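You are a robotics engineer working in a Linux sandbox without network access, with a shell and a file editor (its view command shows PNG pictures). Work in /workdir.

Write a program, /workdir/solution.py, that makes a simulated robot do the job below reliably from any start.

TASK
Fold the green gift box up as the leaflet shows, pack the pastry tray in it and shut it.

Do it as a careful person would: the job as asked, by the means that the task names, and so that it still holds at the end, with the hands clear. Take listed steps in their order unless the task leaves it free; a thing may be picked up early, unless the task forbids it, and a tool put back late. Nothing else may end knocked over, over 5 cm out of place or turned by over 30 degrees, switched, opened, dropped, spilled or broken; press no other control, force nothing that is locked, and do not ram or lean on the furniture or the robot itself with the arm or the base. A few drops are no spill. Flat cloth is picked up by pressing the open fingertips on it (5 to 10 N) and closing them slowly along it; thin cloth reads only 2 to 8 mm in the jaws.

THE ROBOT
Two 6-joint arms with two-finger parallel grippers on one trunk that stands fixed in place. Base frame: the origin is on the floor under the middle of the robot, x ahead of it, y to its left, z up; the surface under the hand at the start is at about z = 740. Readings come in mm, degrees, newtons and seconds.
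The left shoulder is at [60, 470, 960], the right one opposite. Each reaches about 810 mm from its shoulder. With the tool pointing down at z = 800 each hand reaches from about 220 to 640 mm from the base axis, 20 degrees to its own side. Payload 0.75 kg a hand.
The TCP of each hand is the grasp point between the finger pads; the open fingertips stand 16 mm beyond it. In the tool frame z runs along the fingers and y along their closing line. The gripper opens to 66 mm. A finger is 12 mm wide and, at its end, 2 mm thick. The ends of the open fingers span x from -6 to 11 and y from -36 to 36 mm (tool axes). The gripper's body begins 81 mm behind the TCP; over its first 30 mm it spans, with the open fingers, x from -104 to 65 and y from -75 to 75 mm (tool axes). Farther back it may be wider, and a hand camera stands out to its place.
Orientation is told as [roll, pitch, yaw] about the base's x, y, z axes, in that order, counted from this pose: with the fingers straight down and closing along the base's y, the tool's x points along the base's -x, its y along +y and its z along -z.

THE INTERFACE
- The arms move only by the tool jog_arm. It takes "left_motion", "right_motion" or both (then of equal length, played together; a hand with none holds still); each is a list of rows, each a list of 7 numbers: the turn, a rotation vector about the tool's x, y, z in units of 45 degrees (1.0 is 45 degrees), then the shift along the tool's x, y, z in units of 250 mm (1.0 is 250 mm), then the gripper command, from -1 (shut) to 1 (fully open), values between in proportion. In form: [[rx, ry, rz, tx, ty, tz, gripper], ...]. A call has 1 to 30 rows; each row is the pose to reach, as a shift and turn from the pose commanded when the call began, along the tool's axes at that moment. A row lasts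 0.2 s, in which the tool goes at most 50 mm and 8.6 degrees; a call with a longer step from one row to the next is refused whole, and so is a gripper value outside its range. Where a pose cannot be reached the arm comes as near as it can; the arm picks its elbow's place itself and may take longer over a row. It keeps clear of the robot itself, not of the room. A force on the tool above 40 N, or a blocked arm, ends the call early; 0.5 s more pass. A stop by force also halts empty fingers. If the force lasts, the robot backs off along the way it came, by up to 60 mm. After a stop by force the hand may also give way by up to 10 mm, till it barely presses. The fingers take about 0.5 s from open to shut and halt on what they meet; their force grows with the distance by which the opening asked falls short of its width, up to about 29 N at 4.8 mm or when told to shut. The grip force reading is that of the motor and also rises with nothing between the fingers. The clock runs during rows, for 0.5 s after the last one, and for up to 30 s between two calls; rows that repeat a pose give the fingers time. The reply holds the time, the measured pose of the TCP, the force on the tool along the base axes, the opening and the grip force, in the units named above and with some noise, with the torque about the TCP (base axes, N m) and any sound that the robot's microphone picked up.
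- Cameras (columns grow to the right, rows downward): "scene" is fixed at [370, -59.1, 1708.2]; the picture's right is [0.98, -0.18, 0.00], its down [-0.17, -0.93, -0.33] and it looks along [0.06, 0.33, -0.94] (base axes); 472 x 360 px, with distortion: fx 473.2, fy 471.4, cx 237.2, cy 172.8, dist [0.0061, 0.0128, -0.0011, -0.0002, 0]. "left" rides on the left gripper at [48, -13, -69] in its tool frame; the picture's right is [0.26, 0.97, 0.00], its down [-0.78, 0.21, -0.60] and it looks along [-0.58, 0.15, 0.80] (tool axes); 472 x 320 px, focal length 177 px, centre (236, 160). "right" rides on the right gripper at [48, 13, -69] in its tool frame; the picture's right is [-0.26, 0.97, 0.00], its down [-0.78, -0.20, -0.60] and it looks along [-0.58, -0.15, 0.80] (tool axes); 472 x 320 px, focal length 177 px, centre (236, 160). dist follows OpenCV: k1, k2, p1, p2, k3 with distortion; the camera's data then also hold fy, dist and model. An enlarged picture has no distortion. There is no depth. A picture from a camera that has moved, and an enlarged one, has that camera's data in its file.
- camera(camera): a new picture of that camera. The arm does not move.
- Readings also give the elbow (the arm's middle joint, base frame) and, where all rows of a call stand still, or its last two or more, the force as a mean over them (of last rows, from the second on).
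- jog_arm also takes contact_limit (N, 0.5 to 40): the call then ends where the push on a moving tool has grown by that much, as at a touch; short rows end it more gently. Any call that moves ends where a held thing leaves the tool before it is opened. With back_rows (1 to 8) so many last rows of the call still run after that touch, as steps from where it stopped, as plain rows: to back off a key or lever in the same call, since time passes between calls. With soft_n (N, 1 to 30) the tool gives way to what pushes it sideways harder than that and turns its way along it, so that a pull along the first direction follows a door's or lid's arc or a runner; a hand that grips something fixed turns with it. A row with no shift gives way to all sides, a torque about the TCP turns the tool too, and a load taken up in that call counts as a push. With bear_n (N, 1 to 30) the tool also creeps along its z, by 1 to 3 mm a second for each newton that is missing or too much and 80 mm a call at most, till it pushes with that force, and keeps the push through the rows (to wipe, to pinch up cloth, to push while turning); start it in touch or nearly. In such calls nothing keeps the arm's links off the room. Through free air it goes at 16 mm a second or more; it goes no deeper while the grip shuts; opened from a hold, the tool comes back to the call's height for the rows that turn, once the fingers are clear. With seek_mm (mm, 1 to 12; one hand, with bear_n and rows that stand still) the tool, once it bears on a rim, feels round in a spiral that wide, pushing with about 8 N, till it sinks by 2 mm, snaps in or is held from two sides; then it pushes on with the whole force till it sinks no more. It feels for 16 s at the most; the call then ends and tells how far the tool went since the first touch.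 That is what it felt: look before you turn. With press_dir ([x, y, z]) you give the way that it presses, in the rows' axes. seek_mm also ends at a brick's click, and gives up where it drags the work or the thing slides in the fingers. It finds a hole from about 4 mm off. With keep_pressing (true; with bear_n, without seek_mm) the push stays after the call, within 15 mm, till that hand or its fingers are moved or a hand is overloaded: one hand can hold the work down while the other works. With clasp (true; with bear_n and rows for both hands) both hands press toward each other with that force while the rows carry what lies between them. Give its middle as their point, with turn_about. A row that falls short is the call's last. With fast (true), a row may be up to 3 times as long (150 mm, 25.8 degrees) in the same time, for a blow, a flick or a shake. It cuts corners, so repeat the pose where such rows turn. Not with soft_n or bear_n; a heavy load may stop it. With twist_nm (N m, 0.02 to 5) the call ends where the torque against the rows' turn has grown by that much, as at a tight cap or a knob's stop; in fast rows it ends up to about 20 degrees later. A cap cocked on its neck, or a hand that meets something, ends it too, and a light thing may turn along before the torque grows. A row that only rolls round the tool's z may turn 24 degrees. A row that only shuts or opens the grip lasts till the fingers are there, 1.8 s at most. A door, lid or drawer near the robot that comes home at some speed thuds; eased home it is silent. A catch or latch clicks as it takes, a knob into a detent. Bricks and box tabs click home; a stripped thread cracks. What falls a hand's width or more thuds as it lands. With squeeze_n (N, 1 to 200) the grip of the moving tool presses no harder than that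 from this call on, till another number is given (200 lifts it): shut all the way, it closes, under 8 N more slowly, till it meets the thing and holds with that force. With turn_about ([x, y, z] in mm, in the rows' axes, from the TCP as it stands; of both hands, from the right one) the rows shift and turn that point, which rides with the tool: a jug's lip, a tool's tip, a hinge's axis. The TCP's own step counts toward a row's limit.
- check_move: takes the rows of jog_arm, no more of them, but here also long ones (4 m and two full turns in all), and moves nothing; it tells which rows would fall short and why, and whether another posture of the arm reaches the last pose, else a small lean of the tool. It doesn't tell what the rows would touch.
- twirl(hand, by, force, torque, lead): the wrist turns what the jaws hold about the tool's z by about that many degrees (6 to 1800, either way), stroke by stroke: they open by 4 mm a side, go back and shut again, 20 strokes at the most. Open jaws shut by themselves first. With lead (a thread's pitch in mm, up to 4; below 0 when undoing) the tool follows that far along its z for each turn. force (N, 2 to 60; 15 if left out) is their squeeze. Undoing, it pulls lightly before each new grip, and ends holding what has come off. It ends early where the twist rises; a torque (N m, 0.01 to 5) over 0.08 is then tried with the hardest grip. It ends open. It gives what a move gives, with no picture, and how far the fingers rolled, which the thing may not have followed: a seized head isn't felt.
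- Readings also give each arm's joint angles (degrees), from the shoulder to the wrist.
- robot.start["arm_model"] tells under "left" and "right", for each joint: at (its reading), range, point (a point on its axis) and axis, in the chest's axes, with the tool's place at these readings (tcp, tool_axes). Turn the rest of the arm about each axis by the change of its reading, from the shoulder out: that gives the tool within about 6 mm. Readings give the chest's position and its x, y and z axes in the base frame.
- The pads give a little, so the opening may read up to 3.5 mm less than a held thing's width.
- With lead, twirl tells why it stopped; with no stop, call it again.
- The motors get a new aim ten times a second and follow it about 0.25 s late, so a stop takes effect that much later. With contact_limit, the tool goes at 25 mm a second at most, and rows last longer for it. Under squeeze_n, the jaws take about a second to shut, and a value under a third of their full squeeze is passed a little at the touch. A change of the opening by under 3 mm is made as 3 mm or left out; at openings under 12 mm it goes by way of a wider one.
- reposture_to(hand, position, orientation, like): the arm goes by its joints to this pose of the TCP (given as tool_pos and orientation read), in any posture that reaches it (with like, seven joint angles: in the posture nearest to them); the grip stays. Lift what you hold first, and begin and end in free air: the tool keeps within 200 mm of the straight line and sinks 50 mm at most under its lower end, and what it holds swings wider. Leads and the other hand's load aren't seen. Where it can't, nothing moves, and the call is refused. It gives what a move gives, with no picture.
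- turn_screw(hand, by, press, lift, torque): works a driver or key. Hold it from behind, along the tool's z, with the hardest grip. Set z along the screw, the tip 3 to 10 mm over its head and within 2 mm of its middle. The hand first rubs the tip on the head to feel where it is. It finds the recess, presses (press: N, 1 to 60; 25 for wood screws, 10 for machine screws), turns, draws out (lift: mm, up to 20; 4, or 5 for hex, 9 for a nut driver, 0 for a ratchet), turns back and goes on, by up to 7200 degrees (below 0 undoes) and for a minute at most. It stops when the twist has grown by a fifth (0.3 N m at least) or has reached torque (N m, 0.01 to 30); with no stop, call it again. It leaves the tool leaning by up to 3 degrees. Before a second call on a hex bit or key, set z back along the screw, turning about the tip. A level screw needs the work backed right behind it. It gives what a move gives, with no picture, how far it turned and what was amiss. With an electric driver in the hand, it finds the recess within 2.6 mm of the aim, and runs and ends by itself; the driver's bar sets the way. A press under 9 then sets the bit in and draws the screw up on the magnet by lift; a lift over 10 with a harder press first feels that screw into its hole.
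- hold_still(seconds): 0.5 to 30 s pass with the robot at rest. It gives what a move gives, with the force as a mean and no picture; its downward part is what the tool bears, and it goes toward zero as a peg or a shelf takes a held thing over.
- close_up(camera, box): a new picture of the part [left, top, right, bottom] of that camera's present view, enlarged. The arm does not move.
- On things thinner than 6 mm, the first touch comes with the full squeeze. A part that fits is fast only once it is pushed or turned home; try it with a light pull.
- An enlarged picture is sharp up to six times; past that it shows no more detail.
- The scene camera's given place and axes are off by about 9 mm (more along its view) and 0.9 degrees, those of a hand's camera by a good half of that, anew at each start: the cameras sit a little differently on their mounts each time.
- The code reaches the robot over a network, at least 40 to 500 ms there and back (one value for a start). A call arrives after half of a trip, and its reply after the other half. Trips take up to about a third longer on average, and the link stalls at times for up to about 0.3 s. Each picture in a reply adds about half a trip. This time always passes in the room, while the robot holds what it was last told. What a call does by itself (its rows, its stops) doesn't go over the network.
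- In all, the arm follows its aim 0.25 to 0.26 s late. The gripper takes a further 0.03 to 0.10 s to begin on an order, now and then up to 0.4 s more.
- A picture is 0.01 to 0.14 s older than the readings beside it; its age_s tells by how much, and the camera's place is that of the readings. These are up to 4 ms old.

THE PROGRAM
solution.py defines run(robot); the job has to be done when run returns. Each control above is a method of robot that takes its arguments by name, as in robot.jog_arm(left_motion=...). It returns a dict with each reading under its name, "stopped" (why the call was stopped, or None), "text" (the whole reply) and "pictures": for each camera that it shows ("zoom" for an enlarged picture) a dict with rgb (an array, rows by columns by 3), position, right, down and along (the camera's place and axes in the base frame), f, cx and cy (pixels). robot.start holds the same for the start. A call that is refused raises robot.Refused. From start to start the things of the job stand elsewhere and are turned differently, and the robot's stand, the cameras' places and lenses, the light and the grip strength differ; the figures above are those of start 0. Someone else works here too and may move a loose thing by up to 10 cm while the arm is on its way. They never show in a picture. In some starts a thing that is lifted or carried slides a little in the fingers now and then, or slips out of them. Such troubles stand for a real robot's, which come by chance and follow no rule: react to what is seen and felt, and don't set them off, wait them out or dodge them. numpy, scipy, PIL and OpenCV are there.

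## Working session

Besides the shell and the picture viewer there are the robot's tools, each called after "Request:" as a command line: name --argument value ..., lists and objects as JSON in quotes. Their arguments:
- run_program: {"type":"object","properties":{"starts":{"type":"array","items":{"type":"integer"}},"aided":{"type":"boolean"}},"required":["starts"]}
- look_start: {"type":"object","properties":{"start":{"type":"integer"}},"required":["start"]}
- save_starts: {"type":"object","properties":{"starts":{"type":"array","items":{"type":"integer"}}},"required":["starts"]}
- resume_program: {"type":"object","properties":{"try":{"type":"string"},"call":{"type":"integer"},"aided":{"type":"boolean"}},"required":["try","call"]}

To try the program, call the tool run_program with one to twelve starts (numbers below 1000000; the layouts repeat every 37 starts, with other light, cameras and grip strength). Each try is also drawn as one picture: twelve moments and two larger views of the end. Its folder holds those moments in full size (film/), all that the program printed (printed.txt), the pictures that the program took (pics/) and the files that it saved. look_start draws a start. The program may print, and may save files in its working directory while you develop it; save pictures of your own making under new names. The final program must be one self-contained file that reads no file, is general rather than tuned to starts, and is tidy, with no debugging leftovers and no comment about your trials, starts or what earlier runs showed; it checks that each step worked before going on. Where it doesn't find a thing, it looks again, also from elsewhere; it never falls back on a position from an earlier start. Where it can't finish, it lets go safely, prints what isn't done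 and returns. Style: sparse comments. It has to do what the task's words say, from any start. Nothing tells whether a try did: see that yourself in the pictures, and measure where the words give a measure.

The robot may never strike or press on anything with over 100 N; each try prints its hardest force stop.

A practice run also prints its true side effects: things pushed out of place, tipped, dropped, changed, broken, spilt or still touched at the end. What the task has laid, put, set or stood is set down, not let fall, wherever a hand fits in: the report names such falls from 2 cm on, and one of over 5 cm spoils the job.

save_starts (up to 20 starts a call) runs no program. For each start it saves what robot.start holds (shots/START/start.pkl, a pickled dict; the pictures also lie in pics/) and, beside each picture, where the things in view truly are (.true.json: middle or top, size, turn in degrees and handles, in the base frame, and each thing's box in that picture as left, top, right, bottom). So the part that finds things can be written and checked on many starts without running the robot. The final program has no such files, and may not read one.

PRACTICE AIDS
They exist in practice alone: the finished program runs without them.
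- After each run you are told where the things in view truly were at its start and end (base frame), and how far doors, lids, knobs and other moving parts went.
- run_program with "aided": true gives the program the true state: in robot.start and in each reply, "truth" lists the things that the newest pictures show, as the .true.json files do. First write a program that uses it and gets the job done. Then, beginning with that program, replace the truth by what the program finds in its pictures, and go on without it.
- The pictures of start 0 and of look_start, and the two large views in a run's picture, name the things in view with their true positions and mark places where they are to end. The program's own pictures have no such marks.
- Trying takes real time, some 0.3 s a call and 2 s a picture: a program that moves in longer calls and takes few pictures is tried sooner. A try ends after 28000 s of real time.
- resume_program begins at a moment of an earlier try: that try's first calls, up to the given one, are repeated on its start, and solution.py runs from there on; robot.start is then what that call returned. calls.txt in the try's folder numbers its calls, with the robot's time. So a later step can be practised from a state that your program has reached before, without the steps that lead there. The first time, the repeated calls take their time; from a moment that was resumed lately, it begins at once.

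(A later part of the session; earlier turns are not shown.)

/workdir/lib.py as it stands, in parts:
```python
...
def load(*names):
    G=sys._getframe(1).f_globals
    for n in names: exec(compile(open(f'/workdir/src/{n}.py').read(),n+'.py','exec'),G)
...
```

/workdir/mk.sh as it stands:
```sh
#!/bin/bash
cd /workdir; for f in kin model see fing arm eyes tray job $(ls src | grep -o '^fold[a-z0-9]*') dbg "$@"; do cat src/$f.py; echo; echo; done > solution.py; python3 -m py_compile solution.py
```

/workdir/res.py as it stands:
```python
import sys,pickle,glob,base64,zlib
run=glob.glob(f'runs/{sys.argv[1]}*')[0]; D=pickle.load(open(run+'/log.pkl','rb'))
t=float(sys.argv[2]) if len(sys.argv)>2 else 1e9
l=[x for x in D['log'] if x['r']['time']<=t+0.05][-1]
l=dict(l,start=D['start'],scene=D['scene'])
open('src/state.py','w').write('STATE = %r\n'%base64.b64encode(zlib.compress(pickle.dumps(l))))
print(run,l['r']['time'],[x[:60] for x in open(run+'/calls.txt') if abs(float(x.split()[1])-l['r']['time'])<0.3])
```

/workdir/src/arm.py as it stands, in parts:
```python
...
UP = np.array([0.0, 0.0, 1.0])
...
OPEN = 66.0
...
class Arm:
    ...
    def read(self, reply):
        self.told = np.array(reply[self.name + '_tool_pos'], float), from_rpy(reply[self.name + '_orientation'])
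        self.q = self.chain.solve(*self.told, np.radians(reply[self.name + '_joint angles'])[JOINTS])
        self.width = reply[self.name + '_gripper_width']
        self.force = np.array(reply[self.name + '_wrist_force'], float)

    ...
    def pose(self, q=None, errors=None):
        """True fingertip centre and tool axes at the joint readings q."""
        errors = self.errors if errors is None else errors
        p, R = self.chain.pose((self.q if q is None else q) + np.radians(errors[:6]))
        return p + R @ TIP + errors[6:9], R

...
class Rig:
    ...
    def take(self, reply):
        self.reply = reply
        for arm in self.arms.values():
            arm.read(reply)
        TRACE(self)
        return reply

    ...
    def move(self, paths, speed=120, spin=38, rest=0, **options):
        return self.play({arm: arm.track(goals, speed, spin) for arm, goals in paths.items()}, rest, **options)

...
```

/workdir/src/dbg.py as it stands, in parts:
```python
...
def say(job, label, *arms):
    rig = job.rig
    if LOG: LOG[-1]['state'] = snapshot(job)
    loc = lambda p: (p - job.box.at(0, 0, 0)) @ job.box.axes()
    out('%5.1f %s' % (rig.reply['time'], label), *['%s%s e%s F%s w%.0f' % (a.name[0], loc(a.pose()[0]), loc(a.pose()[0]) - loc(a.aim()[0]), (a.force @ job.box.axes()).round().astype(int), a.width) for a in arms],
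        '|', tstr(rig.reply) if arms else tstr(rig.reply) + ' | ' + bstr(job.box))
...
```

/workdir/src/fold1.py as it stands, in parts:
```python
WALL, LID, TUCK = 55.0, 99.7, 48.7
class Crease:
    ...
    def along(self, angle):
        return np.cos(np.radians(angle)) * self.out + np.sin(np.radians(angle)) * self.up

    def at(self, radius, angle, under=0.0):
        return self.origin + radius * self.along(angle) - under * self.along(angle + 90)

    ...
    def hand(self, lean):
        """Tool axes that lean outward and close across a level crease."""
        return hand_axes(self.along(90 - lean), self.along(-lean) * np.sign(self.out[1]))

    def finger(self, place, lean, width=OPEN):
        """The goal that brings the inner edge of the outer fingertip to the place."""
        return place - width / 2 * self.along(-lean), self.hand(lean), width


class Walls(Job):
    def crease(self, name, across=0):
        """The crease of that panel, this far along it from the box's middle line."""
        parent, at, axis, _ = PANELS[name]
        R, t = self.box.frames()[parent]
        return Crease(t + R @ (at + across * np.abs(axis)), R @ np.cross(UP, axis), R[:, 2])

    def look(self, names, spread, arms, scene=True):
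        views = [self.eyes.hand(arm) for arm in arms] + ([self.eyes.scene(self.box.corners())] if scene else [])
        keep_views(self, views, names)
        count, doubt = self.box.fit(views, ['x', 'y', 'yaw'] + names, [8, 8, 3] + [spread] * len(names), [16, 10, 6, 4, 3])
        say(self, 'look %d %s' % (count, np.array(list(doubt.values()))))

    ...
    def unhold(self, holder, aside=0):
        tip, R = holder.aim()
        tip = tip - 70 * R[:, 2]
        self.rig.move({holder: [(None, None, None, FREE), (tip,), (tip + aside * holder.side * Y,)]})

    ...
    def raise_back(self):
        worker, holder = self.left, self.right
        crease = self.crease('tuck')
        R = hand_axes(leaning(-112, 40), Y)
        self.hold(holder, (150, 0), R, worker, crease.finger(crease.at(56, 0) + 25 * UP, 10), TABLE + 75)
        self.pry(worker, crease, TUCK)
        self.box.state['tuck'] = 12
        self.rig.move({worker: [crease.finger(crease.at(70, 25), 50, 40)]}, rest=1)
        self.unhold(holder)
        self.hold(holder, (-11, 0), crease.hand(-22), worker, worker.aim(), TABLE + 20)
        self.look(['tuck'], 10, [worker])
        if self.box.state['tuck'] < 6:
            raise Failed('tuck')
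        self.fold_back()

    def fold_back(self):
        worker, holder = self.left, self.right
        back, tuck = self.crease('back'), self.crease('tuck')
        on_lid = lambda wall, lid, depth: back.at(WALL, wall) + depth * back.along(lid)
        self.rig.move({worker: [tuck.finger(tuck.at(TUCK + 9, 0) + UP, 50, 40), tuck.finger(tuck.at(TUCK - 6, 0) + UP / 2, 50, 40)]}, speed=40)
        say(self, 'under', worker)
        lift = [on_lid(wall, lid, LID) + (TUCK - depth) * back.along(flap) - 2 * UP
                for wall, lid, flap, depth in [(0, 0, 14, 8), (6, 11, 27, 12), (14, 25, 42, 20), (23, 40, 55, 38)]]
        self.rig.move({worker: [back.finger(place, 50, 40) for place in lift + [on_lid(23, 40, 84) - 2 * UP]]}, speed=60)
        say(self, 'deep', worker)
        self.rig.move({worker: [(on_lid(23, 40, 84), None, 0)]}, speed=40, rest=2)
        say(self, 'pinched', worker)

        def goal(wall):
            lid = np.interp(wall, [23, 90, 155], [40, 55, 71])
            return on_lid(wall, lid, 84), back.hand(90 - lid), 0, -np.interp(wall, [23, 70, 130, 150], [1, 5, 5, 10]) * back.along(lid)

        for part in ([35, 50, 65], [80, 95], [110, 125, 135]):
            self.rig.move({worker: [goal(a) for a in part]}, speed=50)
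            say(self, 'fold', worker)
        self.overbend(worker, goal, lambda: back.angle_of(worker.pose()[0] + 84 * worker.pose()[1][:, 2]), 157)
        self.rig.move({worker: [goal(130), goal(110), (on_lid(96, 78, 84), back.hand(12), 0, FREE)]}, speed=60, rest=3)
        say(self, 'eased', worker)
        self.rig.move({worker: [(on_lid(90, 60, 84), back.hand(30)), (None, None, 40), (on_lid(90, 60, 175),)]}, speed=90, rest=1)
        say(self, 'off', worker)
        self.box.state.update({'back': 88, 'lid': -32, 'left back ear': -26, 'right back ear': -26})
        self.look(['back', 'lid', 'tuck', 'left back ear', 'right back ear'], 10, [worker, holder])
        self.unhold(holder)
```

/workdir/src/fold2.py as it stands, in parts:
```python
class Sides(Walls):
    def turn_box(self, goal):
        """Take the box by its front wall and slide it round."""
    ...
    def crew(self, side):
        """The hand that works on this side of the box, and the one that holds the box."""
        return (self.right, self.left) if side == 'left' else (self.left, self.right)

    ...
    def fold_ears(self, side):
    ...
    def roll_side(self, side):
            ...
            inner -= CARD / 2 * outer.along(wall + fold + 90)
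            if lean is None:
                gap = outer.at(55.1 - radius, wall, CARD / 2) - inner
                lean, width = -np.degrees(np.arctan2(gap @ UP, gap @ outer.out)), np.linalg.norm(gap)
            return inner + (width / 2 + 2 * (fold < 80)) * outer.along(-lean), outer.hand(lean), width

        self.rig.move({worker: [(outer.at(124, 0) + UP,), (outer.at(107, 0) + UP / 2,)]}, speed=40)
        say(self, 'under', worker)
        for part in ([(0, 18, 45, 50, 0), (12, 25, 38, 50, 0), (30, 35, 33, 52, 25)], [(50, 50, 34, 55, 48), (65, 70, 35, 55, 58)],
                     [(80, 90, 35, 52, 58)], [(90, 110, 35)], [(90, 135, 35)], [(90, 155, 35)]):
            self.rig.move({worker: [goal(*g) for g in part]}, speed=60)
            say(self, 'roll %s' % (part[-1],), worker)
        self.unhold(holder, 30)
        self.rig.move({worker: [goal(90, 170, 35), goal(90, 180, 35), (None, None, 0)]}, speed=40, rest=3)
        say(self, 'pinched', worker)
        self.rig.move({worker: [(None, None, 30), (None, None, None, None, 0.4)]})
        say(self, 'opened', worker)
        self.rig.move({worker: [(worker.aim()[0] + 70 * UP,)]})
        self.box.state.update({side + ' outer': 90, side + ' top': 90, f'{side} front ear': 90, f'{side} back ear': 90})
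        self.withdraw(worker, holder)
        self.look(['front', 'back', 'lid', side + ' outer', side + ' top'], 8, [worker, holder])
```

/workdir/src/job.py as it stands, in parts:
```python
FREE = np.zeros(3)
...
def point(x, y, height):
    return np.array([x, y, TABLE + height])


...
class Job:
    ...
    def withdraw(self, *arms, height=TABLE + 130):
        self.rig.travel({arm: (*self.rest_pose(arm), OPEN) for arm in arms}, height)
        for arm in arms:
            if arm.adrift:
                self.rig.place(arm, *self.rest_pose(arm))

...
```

Request:
resume_program --try "034_start3" --call 153 --aided true

```text
start 3: the program ran to its end; ended at 266 s after 14 calls; force stops 0; side effects: gift box is still touched; gift box left side is still touched; gift box left roll is still touched; gift box left inner is still touched; picture: runs/035_start3/film.png
truly, at the start (base frame, mm): green gift box middle [316.0, 35.0, 741.0], turned -95.0 degrees; pastry tray middle [406.0, -260.0, 754.0], turned -105.0 degrees; green gift box inside top [320.0, 35.0, 743.0], turned -95.0 degrees; green gift box left outer wall middle [326.0, 151.0, 741.0], turned to -0.0 degrees (shut 90.0, open 0.0); green gift box left back ear middle [403.0, 136.0, 741.0], turned to 0.0 degrees (shut 90.0, open 0.0); green gift box left wall top middle [329.0, 182.0, 741.0], turned to -0.0 degrees (shut 90.0, open 0.0); green gift box back wall middle [395.0, 29.0, 741.0], turned to -0.0 degrees (shut 90.0, open 0.0); green gift box left front ear middle [248.0, 149.0, 741.0], turned to -0.0 degrees (shut 90.0, open 0.0); green gift box left inner wall middle [331.0, 212.0, 741.0], turned to -0.0 degrees (shut 90.0, open 0.0); green gift box front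 wall middle [238.0, 42.0, 741.0], turned to 0.0 degrees (shut 90.0, open 0.0); green gift box left lid wing middle [481.0, 118.0, 741.0], turned to 0.0 degrees (shut 90.0, open 0.0); green gift box lid middle [472.0, 22.0, 741.0], turned to -0.0 degrees (shut 90.0, open 0.0); green gift box right outer wall middle [306.0, -80.0, 741.0], turned to -0.0 degrees (shut 90.0, open 0.0); green gift box right back ear middle [384.0, -78.0, 741.0], turned to 0.0 degrees (shut 90.0, open 0.0); green gift box right front ear middle [230.0, -65.0, 741.0], turned to -0.0 degrees (shut 90.0, open 0.0); green gift box right wall top middle [303.0, -111.0, 741.0], turned to -0.0 degrees (shut 90.0, open 0.0)
truly, at the end (base frame, mm): green gift box middle [386.0, 5.0, 741.0], turned 90.0 degrees; pastry tray middle [486.0, -326.0, 754.0], turned -90.0 degrees; green gift box inside top [382.0, 5.0, 743.0], turned 90.0 degrees; green gift box left outer wall middle [386.0, -95.0, 766.0], turned to 63.1 degrees (shut 90.0, open 0.0); green gift box left front ear middle [419.0, -80.0, 770.0], turned to 88.2 degrees (shut 90.0, open 0.0); green gift box left wall top middle [386.0, -108.0, 794.0], turned to 19.1 degrees (shut 90.0, open 0.0); green gift box left inner wall middle [386.0, -83.0, 804.0], turned to 83.0 degrees (shut 90.0, open 0.0); green gift box right front ear middle [419.0, 95.0, 770.0], turned to 76.8 degrees (shut 90.0, open 0.0); green gift box front wall middle [441.0, 5.0, 769.0], turned to 83.5 degrees (shut 90.0, open 0.0); green gift box right outer wall middle [386.0, 121.0, 742.0], turned to 0.9 degrees (shut 90.0, open 0.0); green gift box left back ear middle [310.0, -102.0, 749.0], turned to 0.3 degrees (shut 90.0, open 0.0); green gift box right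 wall top middle [386.0, 152.0, 742.0], turned to -0.1 degrees (shut 90.0, open 0.0); green gift box back wall middle [308.0, 5.0, 750.0], turned to 16.8 degrees (shut 90.0, open 0.0); green gift box right back ear middle [310.0, 113.0, 749.0], turned to 0.4 degrees (shut 90.0, open 0.0); green gift box left lid wing middle [271.0, -91.0, 807.0], turned to 0.1 degrees (shut 90.0, open 0.0); green gift box right inner wall middle [387.0, 182.0, 743.0], turned to 0.1 degrees (shut 90.0, open 0.0)
truly, parts that move: green gift box left outer wall turns from 90 (shut) to 0 (open) degrees: -0 at the start, -0 to 92.2 on the way, 63.1 at the end; green gift box left back ear turns from 90 (shut) to 0 (open) degrees: 0 at the start, 0 to 0.4 on the way, 0.3 at the end; green gift box left wall top turns from 90 (shut) to 0 (open) degrees: -0 at the start, -0.1 to 88.6 on the way, 19.1 at the end; green gift box back wall turns from 90 (shut) to 0 (open) degrees: -0 at the start, -0 to 44.7 on the way, 16.8 at the end; green gift box left front ear turns from 90 (shut) to 0 (open) degrees: -0 at the start, -48.2 to 157.9 on the way, 88.2 at the end; green gift box left inner wall turns from 90 (shut) to 0 (open) degrees: -0 at the start, -0.2 to 83.5 on the way, 83 at the end; green gift box front wall turns from 90 (shut) to 0 (open) degrees: 0 at the start, 0 to 151.9 on the way, 83.5 at the end; green gift box left lid wing turns from 90 (shut) to 0 (open) degrees: 0 at the start, 0 to 0.2 on the way, 0.1 at the end
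```

```bash
cd /workdir && ./lg 1 40
```

```text
== runs/035_start3
250.8 wide r[-3.5 67.3 29.1] e[-3.5 -0.7  5.1] F[6 9 3] w50 | box 387,6,741 y180 t0 Lt=77 Li=49 Lo=85 RFe=77 LFe=88 F=84 B=17
251.9 low r[-3.8 66.  17.2] e[-3.8  2.   3.2] F[ 6 10  3] w56 | box 387,6,741 y180 t0 Lt=46 Li=31 Lo=78 RFe=77 LFe=88 F=84 B=17
253.1 mid r[-3.8 72.6 15.3] e[-3.8  0.6  6.3] F[4 6 7] w44 | box 387,6,741 y180 t0 Lt=3 Li=82 Lo=77 RFe=77 LFe=88 F=84 B=17
254.1 mid r[-4.3 77.4 13.1] e[-4.3  0.4  4.1] F[ 7 10  5] w44 | box 387,6,741 y180 t0 Lt=8 Li=83 Lo=74 RFe=77 LFe=88 F=84 B=17
256.6 shut r[-4.1 85.8 10.4] e[-4.1  3.8  1.4] F[-7 -7 -1] w44 | box 387,6,741 y180 t0 Lt=17 Li=83 Lo=66 RFe=77 LFe=88 F=84 B=17
259.1 held r[-4.1 85.8 10.4] e[-4.1  3.8  1.4] F[-6 -5 -2] w44 | box 387,6,741 y180 t0 Lt=17 Li=83 Lo=66 RFe=77 LFe=88 F=84 B=17
260.4 up r[-4.1 87.5  9.3] e[-4.1  3.5 -2.7] F[ -9 -10  -6] w44 | box 387,6,741 y180 t0 Lt=18 Li=83 Lo=64 RFe=77 LFe=88 F=84 B=17
261.6 up r[-3.2 89.4  9.4] e[-3.2  5.4 -5.6] F[-4 -4 -8] w44 | box 387,6,742 y180 t0 Lt=20 Li=84 Lo=62 RFe=77 LFe=88 F=84 B=17
262.8 up r[-2.3 90.4 10.1] e[-2.3  6.4 -7.9] F[ -4  -5 -11] w44 | box 387,5,742 y180 t1 Lt=21 Ro=1 Li=84 Lo=61 RFe=77 LFe=88 F=84 B=17
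264.1 down r[-2.1 88.6  9.2] e[-2.1  4.6  0.2] F[0 1 4] w44 | box 386,5,741 y180 t0 Lt=19 Ro=1 Li=83 Lo=63 RFe=77 LFe=88 F=84 B=17
265.7 open r[-2.1 88.8  9. ] e[-2.1  4.8 -0. ] F[-1  0  3] w44 | box 386,5,741 y180 t0 Lt=19 Ro=1 Li=83 Lo=63 RFe=77 LFe=88 F=84 B=17
```

```bash
cd /workdir && cat > src/e.py <<'E'
def script(job):
    w, h = job.right, job.left
    outer = job.crease('left outer')
    P = lambda v, z: job.box.at(0, v, z)
    R = outer.hand(0)
    job.rig.move({w: [(P(75, 22), outer.hand(6), 30), (P(73, 12), outer.hand(3), 34)]}, speed=20, rest=1)
    say(job, 'low', w)
    job.rig.move({w: [(P(77, 12), outer.hand(0), 26)]}, speed=30, rest=1)
    say(job, 'mid', w)
    job.rig.move({w: [(P(80, 14), outer.hand(-2), 20)]}, speed=30, rest=1)
    say(job, 'mid', w)
    job.rig.move({w: [(P(84, 15), outer.hand(-4), 0)]}, speed=30, rest=5)
    say(job, 'shut', w)
    job.robot.camera(camera='left'); job.robot.camera(camera='right')
    for k in (0, 6, -4, 0):
        job.rig.move({w: [(P(84, 15), outer.hand(k), 0)]}, speed=30, rest=2)
        say(job, 'lean', w)
    job.rig.move({w: [(None, None, 24)]}, speed=30, rest=3)
    say(job, 'open', w)
    job.robot.camera(camera='left')
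E
./mk.sh state e
```

```text
(no output)
```

Request:
resume_program --try "034_start3" --call 153 --aided true

```text
start 3: the program ran to its end; ended at 263 s after 12 calls; force stops 0; side effects: gift box is still touched; picture: runs/036_start3/film.png
truly, at the start (base frame, mm): green gift box middle [316.0, 35.0, 741.0], turned -95.0 degrees; pastry tray middle [406.0, -260.0, 754.0], turned -105.0 degrees; green gift box inside top [320.0, 35.0, 743.0], turned -95.0 degrees; green gift box left outer wall middle [326.0, 151.0, 741.0], turned to -0.0 degrees (shut 90.0, open 0.0); green gift box left back ear middle [403.0, 136.0, 741.0], turned to 0.0 degrees (shut 90.0, open 0.0); green gift box left wall top middle [329.0, 182.0, 741.0], turned to -0.0 degrees (shut 90.0, open 0.0); green gift box back wall middle [395.0, 29.0, 741.0], turned to -0.0 degrees (shut 90.0, open 0.0); green gift box left front ear middle [248.0, 149.0, 741.0], turned to -0.0 degrees (shut 90.0, open 0.0); green gift box left inner wall middle [331.0, 212.0, 741.0], turned to -0.0 degrees (shut 90.0, open 0.0); green gift box front wall middle [238.0, 42.0, 741.0], turned to 0.0 degrees (shut 90.0, open 0.0); green gift box left lid wing middle [481.0, 118.0, 741.0], turned to 0.0 degrees (shut 90.0, open 0.0); green gift box lid middle [472.0, 22.0, 741.0], turned to -0.0 degrees (shut 90.0, open 0.0); green gift box right outer wall middle [306.0, -80.0, 741.0], turned to -0.0 degrees (shut 90.0, open 0.0); green gift box right back ear middle [384.0, -78.0, 741.0], turned to 0.0 degrees (shut 90.0, open 0.0); green gift box right front ear middle [230.0, -65.0, 741.0], turned to -0.0 degrees (shut 90.0, open 0.0); green gift box right wall top middle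 [303.0, -111.0, 741.0], turned to -0.0 degrees (shut 90.0, open 0.0)
truly, at the end (base frame, mm): green gift box middle [386.0, 6.0, 741.0], turned 90.0 degrees; pastry tray middle [486.0, -326.0, 754.0], turned -90.0 degrees; green gift box inside top [382.0, 6.0, 743.0], turned 90.0 degrees; green gift box left inner wall middle [386.0, -76.0, 772.0], turned to 108.8 degrees (shut 90.0, open 0.0); green gift box left outer wall middle [386.0, -83.0, 769.0], turned to 89.7 degrees (shut 90.0, open 0.0); green gift box left wall top middle [386.0, -80.0, 798.0], turned to 69.6 degrees (shut 90.0, open 0.0); green gift box left front ear middle [418.0, -80.0, 770.0], turned to 89.4 degrees (shut 90.0, open 0.0); green gift box right front ear middle [419.0, 95.0, 770.0], turned to 76.8 degrees (shut 90.0, open 0.0); green gift box front wall middle [440.0, 5.0, 769.0], turned to 84.6 degrees (shut 90.0, open 0.0); green gift box right outer wall middle [387.0, 122.0, 742.0], turned to 0.5 degrees (shut 90.0, open 0.0); green gift box left back ear middle [310.0, -102.0, 749.0], turned to 0.3 degrees (shut 90.0, open 0.0); green gift box right wall top middle [387.0, 152.0, 742.0], turned to -0.1 degrees (shut 90.0, open 0.0); green gift box back wall middle [308.0, 6.0, 750.0], turned to 16.8 degrees (shut 90.0, open 0.0); green gift box right back ear middle [310.0, 113.0, 749.0], turned to 0.4 degrees (shut 90.0, open 0.0); green gift box left lid wing middle [270.0, -91.0, 807.0], turned to 0.1 degrees (shut 90.0, open 0.0); green gift box right inner wall middle [387.0, 182.0, 742.0], turned to 0.1 degrees (shut 90.0, open 0.0)
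truly, parts that move: green gift box left outer wall turns from 90 (shut) to 0 (open) degrees: -0 at the start, -0 to 90.4 on the way, 89.7 at the end; green gift box left back ear turns from 90 (shut) to 0 (open) degrees: 0 at the start, 0 to 0.3 on the way, 0.3 at the end; green gift box left wall top turns from 90 (shut) to 0 (open) degrees: -0 at the start, -0 to 91.7 on the way, 69.6 at the end; green gift box back wall turns from 90 (shut) to 0 (open) degrees: -0 at the start, -0 to 16.9 on the way, 16.8 at the end; green gift box left front ear turns from 90 (shut) to 0 (open) degrees: -0 at the start, -0 to 89.9 on the way, 89.4 at the end; green gift box left inner wall turns from 90 (shut) to 0 (open) degrees: -0 at the start, -0 to 117.4 on the way, 108.8 at the end; green gift box front wall turns from 90 (shut) to 0 (open) degrees: 0 at the start, 0 to 84.7 on the way, 84.6 at the end; green gift box left lid wing turns from 90 (shut) to 0 (open) degrees: 0 at the start, 0 to 0.1 on the way, 0.1 at the end
```

```bash
cd /workdir && ./lg 1 40
```

```text
== runs/036_start3
251.7 low r[-5.3 73.  17.7] e[-5.3  0.   5.7] F[6 9 3] w34 | box 387,6,741 y180 t0 Lt=90 Li=58 Lo=88 RFe=77 F=84 B=17 lid=60
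253.2 mid r[-5.  76.4 17.1] e[-5.  -0.6  5.1] F[2 4 3] w26 | box 387,6,741 y180 t0 Lt=92 Li=65 Lo=89 RFe=77 F=84 B=17 lid=60
254.2 mid r[-4.8 78.5 17.7] e[-4.8 -1.5  3.7] F[5 8 1] w22 | box 387,6,741 y180 t0 Lt=92 Li=71 Lo=89 RFe=77 F=85 B=17 lid=60
255.9 shut r[-4.8 84.7 19.3] e[-4.8  0.7  4.3] F[ 5 10  3] w9 | box 387,6,741 y180 t0 Lt=69 Li=111 Lo=90 RFe=77 F=85 B=17 lid=60
257.3 lean r[-5.  84.4 19.5] e[-5.   0.4  4.5] F[-7 -7  0] w8 | box 387,6,741 y180 t0 Lt=65 Li=115 Lo=90 RFe=77 LFe=90 F=85 B=17
258.5 lean r[-4.9 83.7 19.5] e[-4.9 -0.3  4.5] F[-9 -9 -1] w9 | box 387,6,741 y180 t0 Lt=62 Li=117 Lo=90 RFe=77 LFe=90 F=85 B=17
259.8 lean r[-3.7 85.  18.6] e[-3.7  1.   3.6] F[ 7 11  3] w9 | box 386,6,741 y180 t0 Lt=75 Li=105 Lo=90 RFe=77 LFe=90 F=85 B=17
261.0 lean r[-3.7 84.9 18.9] e[-3.7  0.9  3.9] F[-8 -9  0] w8 | box 386,6,741 y180 t0 Lt=71 Li=110 Lo=90 RFe=77 LFe=90 F=85 B=17
262.6 open r[-2.8 86.1 18.8] e[-2.8  2.1  3.8] F[ 0  1 -1] w24 | box 386,6,741 y180 t0 Lt=70 Li=109 Lo=90 RFe=77 LFe=89 F=85 B=17
```

```bash
cd /workdir && ls runs/036_start3/pics | tail; python3 - <<'E'
import pickle
D=pickle.load(open('runs/036_start3/log.pkl','rb'))
for l in D['log']:
    print(l['r']['time'], [k for k in l['r'] if not k.startswith(('left_','right_'))], [x for x in l['r']['text'].split('\n') if not x.startswith(('left','right','time','chest'))])
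E
cat mont.py; python3 mont.py last 3 1.3
```

```text
196_left.json
196_left.png
197_right.json
197_right.png
204_left.json
204_left.png
251.7 ['stopped', 'text', 'time', "right joints allow a turn about the tool's z of", 'chest position', 'chest axes', 'truth'] []
253.2 ['stopped', 'text', 'time', "right joints allow a turn about the tool's z of", 'chest position', 'chest axes', 'truth'] []
254.2 ['stopped', 'text', 'time', "right joints allow a turn about the tool's z of", 'chest position', 'chest axes', 'truth'] []
255.9 ['stopped', 'text', 'time', "right joints allow a turn about the tool's z of", 'chest position', 'chest axes', 'truth'] []
257.3 ['stopped', 'text', 'time', "right joints allow a turn about the tool's z of", 'chest position', 'chest axes', 'truth'] []
258.5 ['stopped', 'text', 'time', "right joints allow a turn about the tool's z of", 'chest position', 'chest axes', 'truth'] []
259.8 ['stopped', 'text', 'time', "right joints allow a turn about the tool's z of", 'chest position', 'chest axes', 'truth'] []
261.0 ['stopped', 'text', 'time', "right joints allow a turn about the tool's z of", 'chest position', 'chest axes', 'truth'] []
262.6 ['stopped', 'text', 'time', "right joints allow a turn about the tool's z of", 'chest position', 'chest axes', 'truth'] []
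import sys,glob,cv2,numpy as np,os
# usage: mont.py run cols scale [file prefixes...]
run=sorted(glob.glob(f'runs/{sys.argv[1]}*'))[-1] if sys.argv[1]!='last' else sorted(glob.glob('runs/*'))[-1]
cols=int(sys.argv[2]);sc=float(sys.argv[3])
fs=[]
for p in sys.argv[4:] or ['pics/*']:
    fs+=[f for f in sorted(glob.glob(run+'/'+(p if '/' in p else 'pics/'+p)+'*')) if f.endswith('png') and (not os.path.basename(f).startswith('000_') or '000' in p)]
ims=[]
for f in fs:
    im=cv2.imread(f); im=(255*(im/255.)**0.7).astype(np.uint8)
    k=min(472/im.shape[1],360/im.shape[0])*sc
    im=cv2.resize(im,None,fx=k,fy=k,interpolation=cv2.INTER_CUBIC if k>1 else cv2.INTER_AREA)
    t=np.zeros((int(360*sc)+2,int(472*sc)+2,3),np.uint8);t[:im.shape[0],:im.shape[1]]=im
    cv2.putText(t,os.path.basename(f)[:-4],(3,14),0,0.5,(0,255,255),1);ims.append(t)
while len(ims)%cols: ims.append(ims[0]*0)
cv2.imwrite('v/a.png',np.vstack([np.hstack(ims[i:i+cols]) for i in range(0,len(ims),cols)]))
```

View /workdir/v/a.png

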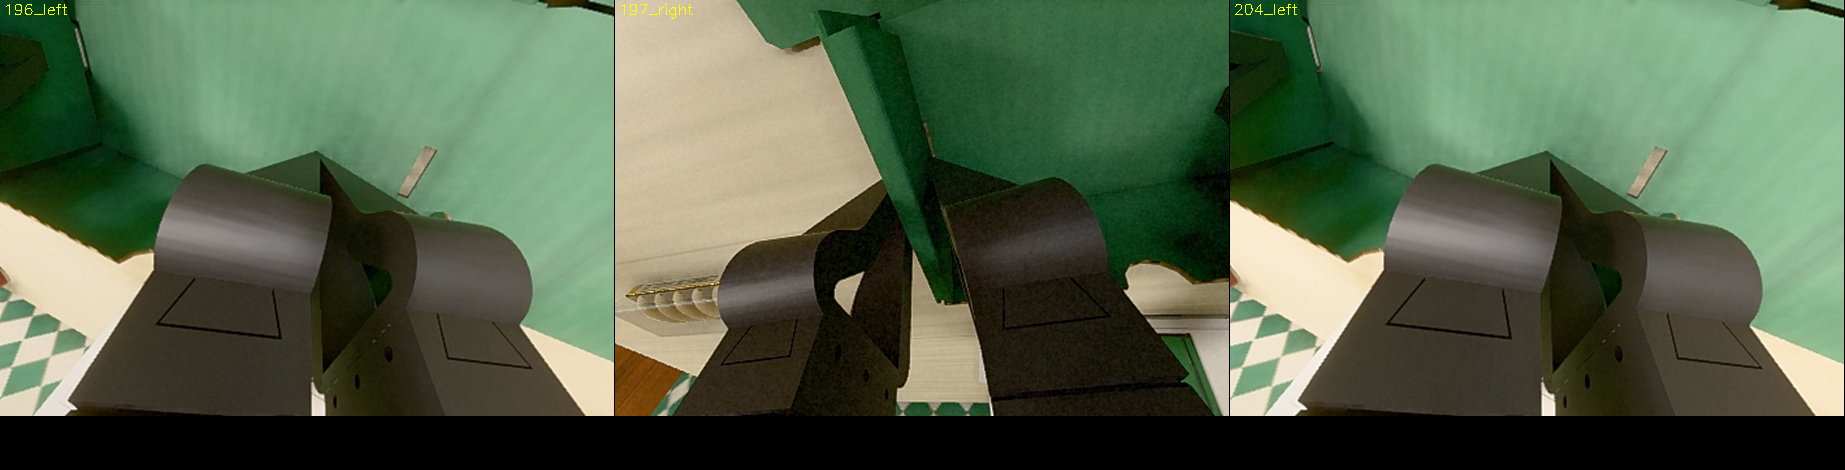

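```bash
cd /workdir && tail -4 runs/036_start3/calls.txt; python3 res.py 036 262.6 && cat > src/e.py <<'E'
def script(job):
    w, h = job.right, job.left
    outer = job.crease('left outer')
    P = lambda v, z: job.box.at(0, v, z)
    R = outer.hand(0)
    job.rig.move({w: [(P(85, 72), outer.hand(5))]}, speed=60, rest=1)
    say(job, 'up', w)
    job.rig.move({w: [(None, None, 0), (P(85, 59),)]}, speed=40, rest=1)
    say(job, 'touch', w)
    for f in (4, 8, 12, 16, 20):
        job.rig.move({w: [(None, None, None, -f * UP)]}, rest=1)
        say(job, 'press %d' % f, w)
    job.rig.move({w: [(None, None, None, FREE), (P(85, 90),)]}, speed=40, rest=1)
    say(job, 'off', w)
    job.robot.camera(camera='left')
    job.unhold(h)
    job.withdraw(w, h)
    say(job, 'clear', w)
    job.robot.camera(camera='left')
E
./mk.sh state e
```

```text
162 259.8 s jog_arm
163 261.0 s jog_arm
164 262.6 s jog_arm
165 262.6 s camera
runs/036_start3 262.6 ['164 262.6 s jog_arm\n', '165 262.6 s camera\n']
```

Request:
resume_program --try "036_start3" --call 164 --aided true

```text
start 3: the program ran to its end; ended at 280 s after 12 calls; force stops 0; side effects: none; picture: runs/037_start3/film.png
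truly, at the start (base frame, mm): green gift box middle [316.0, 35.0, 741.0], turned -95.0 degrees; pastry tray middle [406.0, -260.0, 754.0], turned -105.0 degrees; green gift box inside top [320.0, 35.0, 743.0], turned -95.0 degrees; green gift box left outer wall middle [326.0, 151.0, 741.0], turned to -0.0 degrees (shut 90.0, open 0.0); green gift box left back ear middle [403.0, 136.0, 741.0], turned to 0.0 degrees (shut 90.0, open 0.0); green gift box left wall top middle [329.0, 182.0, 741.0], turned to -0.0 degrees (shut 90.0, open 0.0); green gift box back wall middle [395.0, 29.0, 741.0], turned to -0.0 degrees (shut 90.0, open 0.0); green gift box left front ear middle [248.0, 149.0, 741.0], turned to -0.0 degrees (shut 90.0, open 0.0); green gift box left inner wall middle [331.0, 212.0, 741.0], turned to -0.0 degrees (shut 90.0, open 0.0); green gift box front wall middle [238.0, 42.0, 741.0], turned to 0.0 degrees (shut 90.0, open 0.0); green gift box left lid wing middle [481.0, 118.0, 741.0], turned to 0.0 degrees (shut 90.0, open 0.0); green gift box lid middle [472.0, 22.0, 741.0], turned to -0.0 degrees (shut 90.0, open 0.0); green gift box right outer wall middle [306.0, -80.0, 741.0], turned to -0.0 degrees (shut 90.0, open 0.0); green gift box right back ear middle [384.0, -78.0, 741.0], turned to 0.0 degrees (shut 90.0, open 0.0); green gift box right front ear middle [230.0, -65.0, 741.0], turned to -0.0 degrees (shut 90.0, open 0.0); green gift box right wall top middle [303.0, -111.0, 741.0], turned to -0.0 degrees (shut 90.0, open 0.0)
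truly, at the end (base frame, mm): green gift box middle [387.0, 4.0, 741.0], turned 90.0 degrees; pastry tray middle [486.0, -326.0, 754.0], turned -90.0 degrees; green gift box inside top [383.0, 5.0, 743.0], turned 90.0 degrees; green gift box right inner wall middle [387.0, 181.0, 742.0], turned to 0.1 degrees (shut 90.0, open 0.0); green gift box left wall top middle [387.0, -118.0, 788.0], turned to 49.8 degrees (shut 90.0, open 0.0); green gift box right wall top middle [387.0, 151.0, 742.0], turned to -0.1 degrees (shut 90.0, open 0.0); green gift box right lid wing middle [271.0, 102.0, 807.0], turned to 0.4 degrees (shut 90.0, open 0.0); green gift box left lid wing middle [271.0, -92.0, 807.0], turned to 0.1 degrees (shut 90.0, open 0.0); green gift box left inner wall middle [387.0, -91.0, 797.0], turned to 65.1 degrees (shut 90.0, open 0.0); green gift box left outer wall middle [387.0, -101.0, 763.0], turned to 51.1 degrees (shut 90.0, open 0.0); green gift box right back ear middle [311.0, 112.0, 749.0], turned to 0.4 degrees (shut 90.0, open 0.0); green gift box right outer wall middle [387.0, 121.0, 742.0], turned to 0.5 degrees (shut 90.0, open 0.0); green gift box left back ear middle [310.0, -103.0, 749.0], turned to 0.3 degrees (shut 90.0, open 0.0); green gift box right front ear middle [419.0, 94.0, 770.0], turned to 76.8 degrees (shut 90.0, open 0.0)
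truly, parts that move: green gift box left outer wall turns from 90 (shut) to 0 (open) degrees: -0 at the start, -0 to 90.4 on the way, 51.1 at the end; green gift box left back ear turns from 90 (shut) to 0 (open) degrees: 0 at the start, 0 to 0.3 on the way, 0.3 at the end; green gift box left wall top turns from 90 (shut) to 0 (open) degrees: -0 at the start, -0 to 91.7 on the way, 49.8 at the end; green gift box back wall turns from 90 (shut) to 0 (open) degrees: -0 at the start, -0 to 16.9 on the way, 16.8 at the end; green gift box left front ear turns from 90 (shut) to 0 (open) degrees: -0 at the start, -0 to 89.4 on the way, 86.9 at the end; green gift box left inner wall turns from 90 (shut) to 0 (open) degrees: -0 at the start, -0 to 117.4 on the way, 65.1 at the end; green gift box front wall turns from 90 (shut) to 0 (open) degrees: 0 at the start, 0 to 84.7 on the way, 84.6 at the end; green gift box left lid wing turns from 90 (shut) to 0 (open) degrees: 0 at the start, 0 to 0.1 on the way, 0.1 at the end
```

```bash
cd /workdir && ./lg 1 40
```

```text
== runs/037_start3
264.4 up r[ 1.7 85.9 70.2] e[ 1.7  0.9 -1.8] F[ -7 -10  -3] w24 | box 386,6,741 y180 t0 Lt=70 Li=109 Lo=90 RFe=77 F=85 B=17 lid=60
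265.9 touch r[ 0.5 84.1 60.4] e[ 0.5 -0.9  1.4] F[-1  0  3] w0 | box 386,5,741 y180 t0 Lt=70 Li=109 Lo=90 RFe=77 F=85 B=17 lid=60
267.1 press 4 r[ 1.2 85.3 58.7] e[ 1.2  0.3 -0.3] F[1 0 5] w0 | box 386,5,741 y180 t0 Lt=70 Li=109 Lo=90 RFe=77 F=85 B=17 lid=60
268.3 press 8 r[ 1.3 85.3 58.4] e[ 1.3  0.3 -0.6] F[ 0 -1 10] w0 | box 386,5,741 y180 t0 Lt=70 Li=108 Lo=90 RFe=77 F=85 B=17 lid=60
269.7 press 12 r[ 1.2 85.2 58.4] e[ 1.2  0.2 -0.6] F[ 3  2 14] w0 | box 386,5,741 y180 t0 Lt=70 Li=108 Lo=90 RFe=77 F=85 B=17 lid=60
270.9 press 16 r[ 1.3 85.3 58.3] e[ 1.3  0.3 -0.7] F[ 2  1 15] w0 | box 386,5,741 y180 t0 Lt=70 Li=108 Lo=90 RFe=77 F=85 B=17 lid=60
272.0 press 20 r[ 1.3 85.4 58.1] e[ 1.3  0.4 -0.9] F[ 2  0 21] w0 | box 386,5,741 y180 t0 Lt=70 Li=108 Lo=90 RFe=77 F=85 B=17 lid=60
275.0 off r[-0.8 84.5 89. ] e[-0.8 -0.5 -1. ] F[-1 -1 -5] w0 | box 386,5,741 y180 t0 Lt=70 Li=108 Lo=90 RFe=77 F=85 B=17 lid=60
280.3 clear r[ 50.5 432.1 229.6] e[-1.7  0.1 -0.4] F[-5 -2  1] w66 | box 387,4,741 y180 t0 Lt=50 Li=65 Lo=51 RFe=77 LFe=87
```

```bash
cd /workdir
python3 res.py 036 255.9 && cat > src/e.py <<'E'
def script(job):
    w, h = job.right, job.left
    outer = job.crease('left outer')
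    P = lambda v, z: job.box.at(0, v, z)
    job.rig.move({w: [(P(85, 19), outer.hand(-2))]}, rest=3, squeeze_n=7)
    say(job, 'light', w)
    for f in (6, 12, 17, 22):
        job.rig.move({w: [(None, None, None, -f * UP)]}, rest=1)
        say(job, 'press %d' % f, w)
    job.rig.move({w: [(None, None, None, FREE), (None, None, 24)]}, rest=2, squeeze_n=200)
    say(job, 'open', w)
    job.rig.move({w: [(P(85, 72), outer.hand(5))]}, speed=60, rest=1)
    say(job, 'up', w)
    job.rig.move({w: [(None, None, 0), (P(85, 57),)]}, speed=40, rest=1)
    say(job, 'touch', w)
    job.rig.move({w: [(None, None, None, -12 * UP)]}, rest=1)
    say(job, 'press', w)
    job.rig.move({w: [(None, None, None, FREE), (P(85, 90),)]}, speed=40, rest=1)
    say(job, 'off', w)
    job.robot.camera(camera='left')
    job.unhold(h)
    job.withdraw(w, h)
    say(job, 'clear', w)
    job.rig.take(job.robot.hold_still(seconds=10))
    say(job, 'later', w)
E
./mk.sh state e
```

```text
runs/036_start3 255.9 ['157 255.9 s jog_arm\n', '158 256.0 s camera\n', '159 256.1 s camera\n']
```

Request:
resume_program --try "036_start3" --call 157 --aided true

```text
start 3: the program ran to its end; ended at 288 s after 14 calls; force stops 0; side effects: none; picture: runs/038_start3/film.png
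truly, at the start (base frame, mm): green gift box middle [316.0, 35.0, 741.0], turned -95.0 degrees; pastry tray middle [406.0, -260.0, 754.0], turned -105.0 degrees; green gift box inside top [320.0, 35.0, 743.0], turned -95.0 degrees; green gift box left outer wall middle [326.0, 151.0, 741.0], turned to -0.0 degrees (shut 90.0, open 0.0); green gift box left back ear middle [403.0, 136.0, 741.0], turned to 0.0 degrees (shut 90.0, open 0.0); green gift box left wall top middle [329.0, 182.0, 741.0], turned to -0.0 degrees (shut 90.0, open 0.0); green gift box back wall middle [395.0, 29.0, 741.0], turned to -0.0 degrees (shut 90.0, open 0.0); green gift box left front ear middle [248.0, 149.0, 741.0], turned to -0.0 degrees (shut 90.0, open 0.0); green gift box left inner wall middle [331.0, 212.0, 741.0], turned to -0.0 degrees (shut 90.0, open 0.0); green gift box front wall middle [238.0, 42.0, 741.0], turned to 0.0 degrees (shut 90.0, open 0.0); green gift box left lid wing middle [481.0, 118.0, 741.0], turned to 0.0 degrees (shut 90.0, open 0.0); green gift box lid middle [472.0, 22.0, 741.0], turned to -0.0 degrees (shut 90.0, open 0.0); green gift box right outer wall middle [306.0, -80.0, 741.0], turned to -0.0 degrees (shut 90.0, open 0.0); green gift box right back ear middle [384.0, -78.0, 741.0], turned to 0.0 degrees (shut 90.0, open 0.0); green gift box right front ear middle [230.0, -65.0, 741.0], turned to -0.0 degrees (shut 90.0, open 0.0); green gift box right wall top middle [303.0, -111.0, 741.0], turned to -0.0 degrees (shut 90.0, open 0.0)
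truly, at the end (base frame, mm): green gift box middle [387.0, 4.0, 741.0], turned 90.0 degrees; pastry tray middle [486.0, -326.0, 754.0], turned -90.0 degrees; green gift box inside top [383.0, 4.0, 743.0], turned 90.0 degrees; green gift box right inner wall middle [388.0, 181.0, 742.0], turned to 0.1 degrees (shut 90.0, open 0.0); green gift box right wall top middle [388.0, 151.0, 742.0], turned to -0.1 degrees (shut 90.0, open 0.0); green gift box right lid wing middle [272.0, 102.0, 807.0], turned to 0.4 degrees (shut 90.0, open 0.0); green gift box left lid wing middle [270.0, -92.0, 807.0], turned to 0.1 degrees (shut 90.0, open 0.0); green gift box left wall top middle [386.0, -81.0, 797.0], turned to 83.6 degrees (shut 90.0, open 0.0); green gift box right back ear middle [311.0, 112.0, 749.0], turned to 0.4 degrees (shut 90.0, open 0.0); green gift box right outer wall middle [387.0, 120.0, 742.0], turned to 0.5 degrees (shut 90.0, open 0.0); green gift box left back ear middle [309.0, -103.0, 749.0], turned to 0.3 degrees (shut 90.0, open 0.0); green gift box left outer wall middle [386.0, -85.0, 769.0], turned to 89.5 degrees (shut 90.0, open 0.0); green gift box right front ear middle [418.0, 94.0, 768.0], turned to 76.8 degrees (shut 90.0, open 0.0); green gift box left inner wall middle [386.0, -77.0, 771.0], turned to 95.6 degrees (shut 90.0, open 0.0); green gift box left front ear middle [416.0, -81.0, 768.0], turned to 89.4 degrees (shut 90.0, open 0.0)
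truly, parts that move: green gift box left outer wall turns from 90 (shut) to 0 (open) degrees: -0 at the start, -0 to 90.4 on the way, 89.5 at the end; green gift box left back ear turns from 90 (shut) to 0 (open) degrees: 0 at the start, 0 to 0.3 on the way, 0.3 at the end; green gift box left wall top turns from 90 (shut) to 0 (open) degrees: -0 at the start, -0 to 91.7 on the way, 83.6 at the end; green gift box back wall turns from 90 (shut) to 0 (open) degrees: -0 at the start, -0 to 16.9 on the way, 16.8 at the end; green gift box left front ear turns from 90 (shut) to 0 (open) degrees: -0 at the start, -0 to 89.4 on the way, 89.4 at the end; green gift box left inner wall turns from 90 (shut) to 0 (open) degrees: -0 at the start, -0 to 111 on the way, 95.6 at the end; green gift box front wall turns from 90 (shut) to 0 (open) degrees: 0 at the start, 0 to 88.1 on the way, 88.1 at the end; green gift box left lid wing turns from 90 (shut) to 0 (open) degrees: 0 at the start, 0 to 0.1 on the way, 0.1 at the end
```

```bash
cd /workdir && ./lg 1 40
```

```text
== runs/038_start3
257.3 light r[-4.4 84.9 19.3] e[-4.4 -0.1  0.3] F[-11 -12  -6] w9 | box 387,6,741 y180 t0 Lt=69 Li=111 Lo=90 RFe=77 F=85 B=17 lid=60
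258.5 press 6 r[-3.7 84.9 19.2] e[-3.7 -0.1  0.2] F[-7 -8 -1] w9 | box 386,6,741 y180 t0 Lt=69 Li=111 Lo=90 RFe=77 F=85 B=17 lid=60
259.7 press 12 r[-3.6 84.9 19.1] e[-3.6 -0.1  0.1] F[-9 -9  3] w9 | box 386,6,741 y180 t0 Lt=70 Li=110 Lo=90 RFe=77 F=85 B=17 lid=60
260.8 press 17 r[-3.4 84.9 18.9] e[-3.4 -0.1 -0.1] F[-6 -7  8] w9 | box 386,6,741 y180 t0 Lt=71 Li=109 Lo=90 RFe=77 F=85 B=17 lid=60
262.0 press 22 r[-2.6 85.4 17.8] e[-2.6  0.4 -1.2] F[-2 -1 11] w9 | box 386,5,741 y180 t0 Lt=78 Li=102 Lo=90 RFe=77 F=85 B=17 lid=60
264.8 open r[-0.  88.2 18.2] e[-0.   3.2 -0.8] F[ 0  0 -3] w24 | box 386,5,741 y179 t0 Lt=78 Li=101 Lo=90 RFe=77 F=85 B=17 lid=60
266.6 up r[ 1.  84.2 70.4] e[ 1.  -0.8 -1.6] F[-7 -9 -3] w24 | box 386,5,741 y179 t0 Lt=78 Li=101 Lo=90 RFe=77 F=85 B=17 lid=60
268.3 touch r[ 0.6 85.3 58.5] e[0.6 0.3 1.5] F[1 1 3] w0 | box 386,5,741 y179 t0 Lt=78 Li=101 Lo=90 RFe=77 F=85 B=17 lid=60
   !!  ['heard: click']
269.9 press r[ 0.5 84.9 57.4] e[ 0.5 -0.1  0.4] F[ 0  0 13] w0 | box 386,5,741 y179 t0 Lt=83 Li=96 Lo=89 RFe=77 F=88 B=17 lid=60
272.5 off r[-1.4 84.5 89.9] e[-1.4 -0.5 -0.1] F[-3 -3 -4] w0 | box 386,5,741 y179 t0 Lt=84 Li=96 Lo=90 RFe=77 F=88 B=17 lid=60
277.8 clear r[ 51.5 431.6 229.8] e[-0.7 -0.4 -0.2] F[-6 -2  0] w66 | box 387,4,741 y180 t0 Lt=84 Li=96 Lo=90 RFe=77 LFe=89
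288.3 later r[ 53.4 432.9 228.9] e[ 1.2  0.8 -1.1] F[-5 -2  1] w66 | box 387,4,741 y180 t0 Lt=84 Li=96 Lo=90 RFe=77 LFe=89
```

```bash
cd /workdir
python3 - <<'E'
import re
p='src/fold1.py'; s=open(p).read()
i=s.index("    def fold_back(self):"); j=s.index("        def goal(wall):")
s=s[:i]+'''    def curl_lid(self):
        """Pinch the tuck and swing it up, so that the lid stays clear of the table."""
        worker = self.left
        back, tuck = self.crease('back'), self.crease('tuck')
        on_tuck = lambda wall, lid, flap, depth: back.at(WALL, wall) + LID * back.along(lid) + (TUCK - depth) * back.along(flap)
        self.rig.move({worker: [tuck.finger(tuck.at(TUCK + 9, 0) + UP, 50, 40), tuck.finger(tuck.at(TUCK - 6, 0) + UP / 2, 50, 40)]}, speed=40)
        say(self, 'under', worker)
        self.rig.move({worker: [back.finger(on_tuck(*pose) - 2 * UP, 50, 40) for pose in [(0, 0, 14, 8), (4, 10, 26, 14), (9, 24, 40, 22)]]
                       + [(on_tuck(9, 24, 40, 22), None, 0)]}, speed=60, rest=2)
        say(self, 'tuck pinched', worker)
        goal = lambda wall, lid, flap: (on_tuck(wall, lid, flap, 22), back.hand(90 - flap))
        self.rig.move({worker: [goal(22, 42, 48), goal(40, 66, 62), goal(60, 90, 75)]}, speed=100, rest=6)
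        say(self, 'swung', worker)
        self.rig.move({worker: [goal(42, 66, 60), goal(22, 38, 42), (None, None, OPEN)]}, speed=100, rest=2)
        say(self, 'curled', worker)
        self.box.state.update({'back': 22, 'lid': 14, 'tuck': 6})
        self.look(['back', 'lid', 'tuck'], 8, [worker, self.right])

    def fold_back(self):
        worker, holder = self.left, self.right
        back = self.crease('back')
        on_lid = lambda wall, lid, depth: back.at(WALL, wall) + depth * back.along(lid)
        wall0, lid0 = self.box.state['back'], self.box.state['back'] + self.box.state['lid']
        self.rig.move({worker: [(on_lid(wall0, lid0, 84), back.hand(90 - lid0))]}, speed=80)
        say(self, 'deep', worker)
        self.rig.move({worker: [(None, None, 0)]}, rest=2)
        say(self, 'pinched', worker)

'''+s[j:]
s=s.replace("lid = np.interp(wall, [23, 90, 155], [40, 55, 71])","lid = np.interp(wall, [wall0, 90, 155], [lid0, 55, 71])")
s=s.replace("        self.fold_back()\n","        self.curl_lid()\n        self.fold_back()\n")
s=s.replace("for part in ([35, 50, 65], [80, 95], [110, 125, 135]):","for part in ([40, 52, 65], [80, 95], [110, 125, 135]):")
open(p,'w').write(s)

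p='src/fold2.py'; s=open(p).read()
i=s.index("        for part in ([(0, 18, 45, 50, 0)")
s=s[:i]+'''        for part in ([(0, 18, 45, 50, 0), (12, 25, 38, 50, 0), (30, 35, 33, 52, 25)], [(50, 50, 34, 55, 48), (65, 70, 35, 55, 58)],
                     [(80, 90, 35, 52, 58)], [(90, 110, 37)], [(90, 130, 42)], [(90, 148, 47)]):
            self.rig.move({worker: [goal(*g) for g in part]}, speed=60)
            say(self, 'roll %s' % (part[-1],), worker)
        self.unhold(holder, 30)
        self.rig.move({worker: [goal(90, 160, 47)]}, speed=40)
        say(self, 'near', worker)
        self.rig.move({worker: [(outer.at(11, 90, -3.4), outer.hand(-4), 0)]}, speed=30, rest=4)
        say(self, 'pinched', worker)
        self.lock_side(side)

    def lock_side(self, side):
        worker, holder = self.crew(side)
        outer = self.crease(side + ' outer')
        tip = worker.pose()[0]
        self.rig.move({worker: [(tip, outer.hand(-7))]}, rest=2, squeeze_n=6)
        say(self, 'light', worker)
        self.rig.move({worker: [(None, None, None, -22 * UP)]}, rest=2)
        say(self, 'borne', worker)
        self.rig.move({worker: [(None, outer.hand(0), None, FREE), (None, None, 24)]}, rest=1, squeeze_n=200)
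        say(self, 'opened', worker)
        rim = point(*tip[:2], 57)
        self.rig.move({worker: [(rim + 14 * UP,), (None, None, 0)]}, speed=80, rest=1)
        self.rig.move({worker: [(rim,), (None, None, None, -18 * UP)]}, speed=40, rest=1)
        say(self, 'pressed', worker)
        self.rig.move({worker: [(None, None, None, FREE), (rim + 40 * UP,)]})
        self.box.state.update({side + ' outer': 90, side + ' top': 90, f'{side} front ear': 90, f'{side} back ear': 90})
        self.withdraw(worker, holder)
        self.look(['front', 'back', 'lid', side + ' outer', side + ' top'], 8, [worker, holder])
'''
open(p,'w').write(s)
E
python3 res.py 034 129.0; cat > src/e.py <<'E'
def script(job):
    job.curl_lid()
    job.fold_back()
    job.turn_box([380, 0, 180])
    job.fold_ears('right')
    job.unhold(job.right)
    job.fold_ears('left')
    job.roll_side('left')
E
./mk.sh state e
```

```text
runs/034_start3 129.0 ['81 129.0 s jog_arm\n', '82 129.1 s camera\n', '83 129.2 s close_up\n']
```

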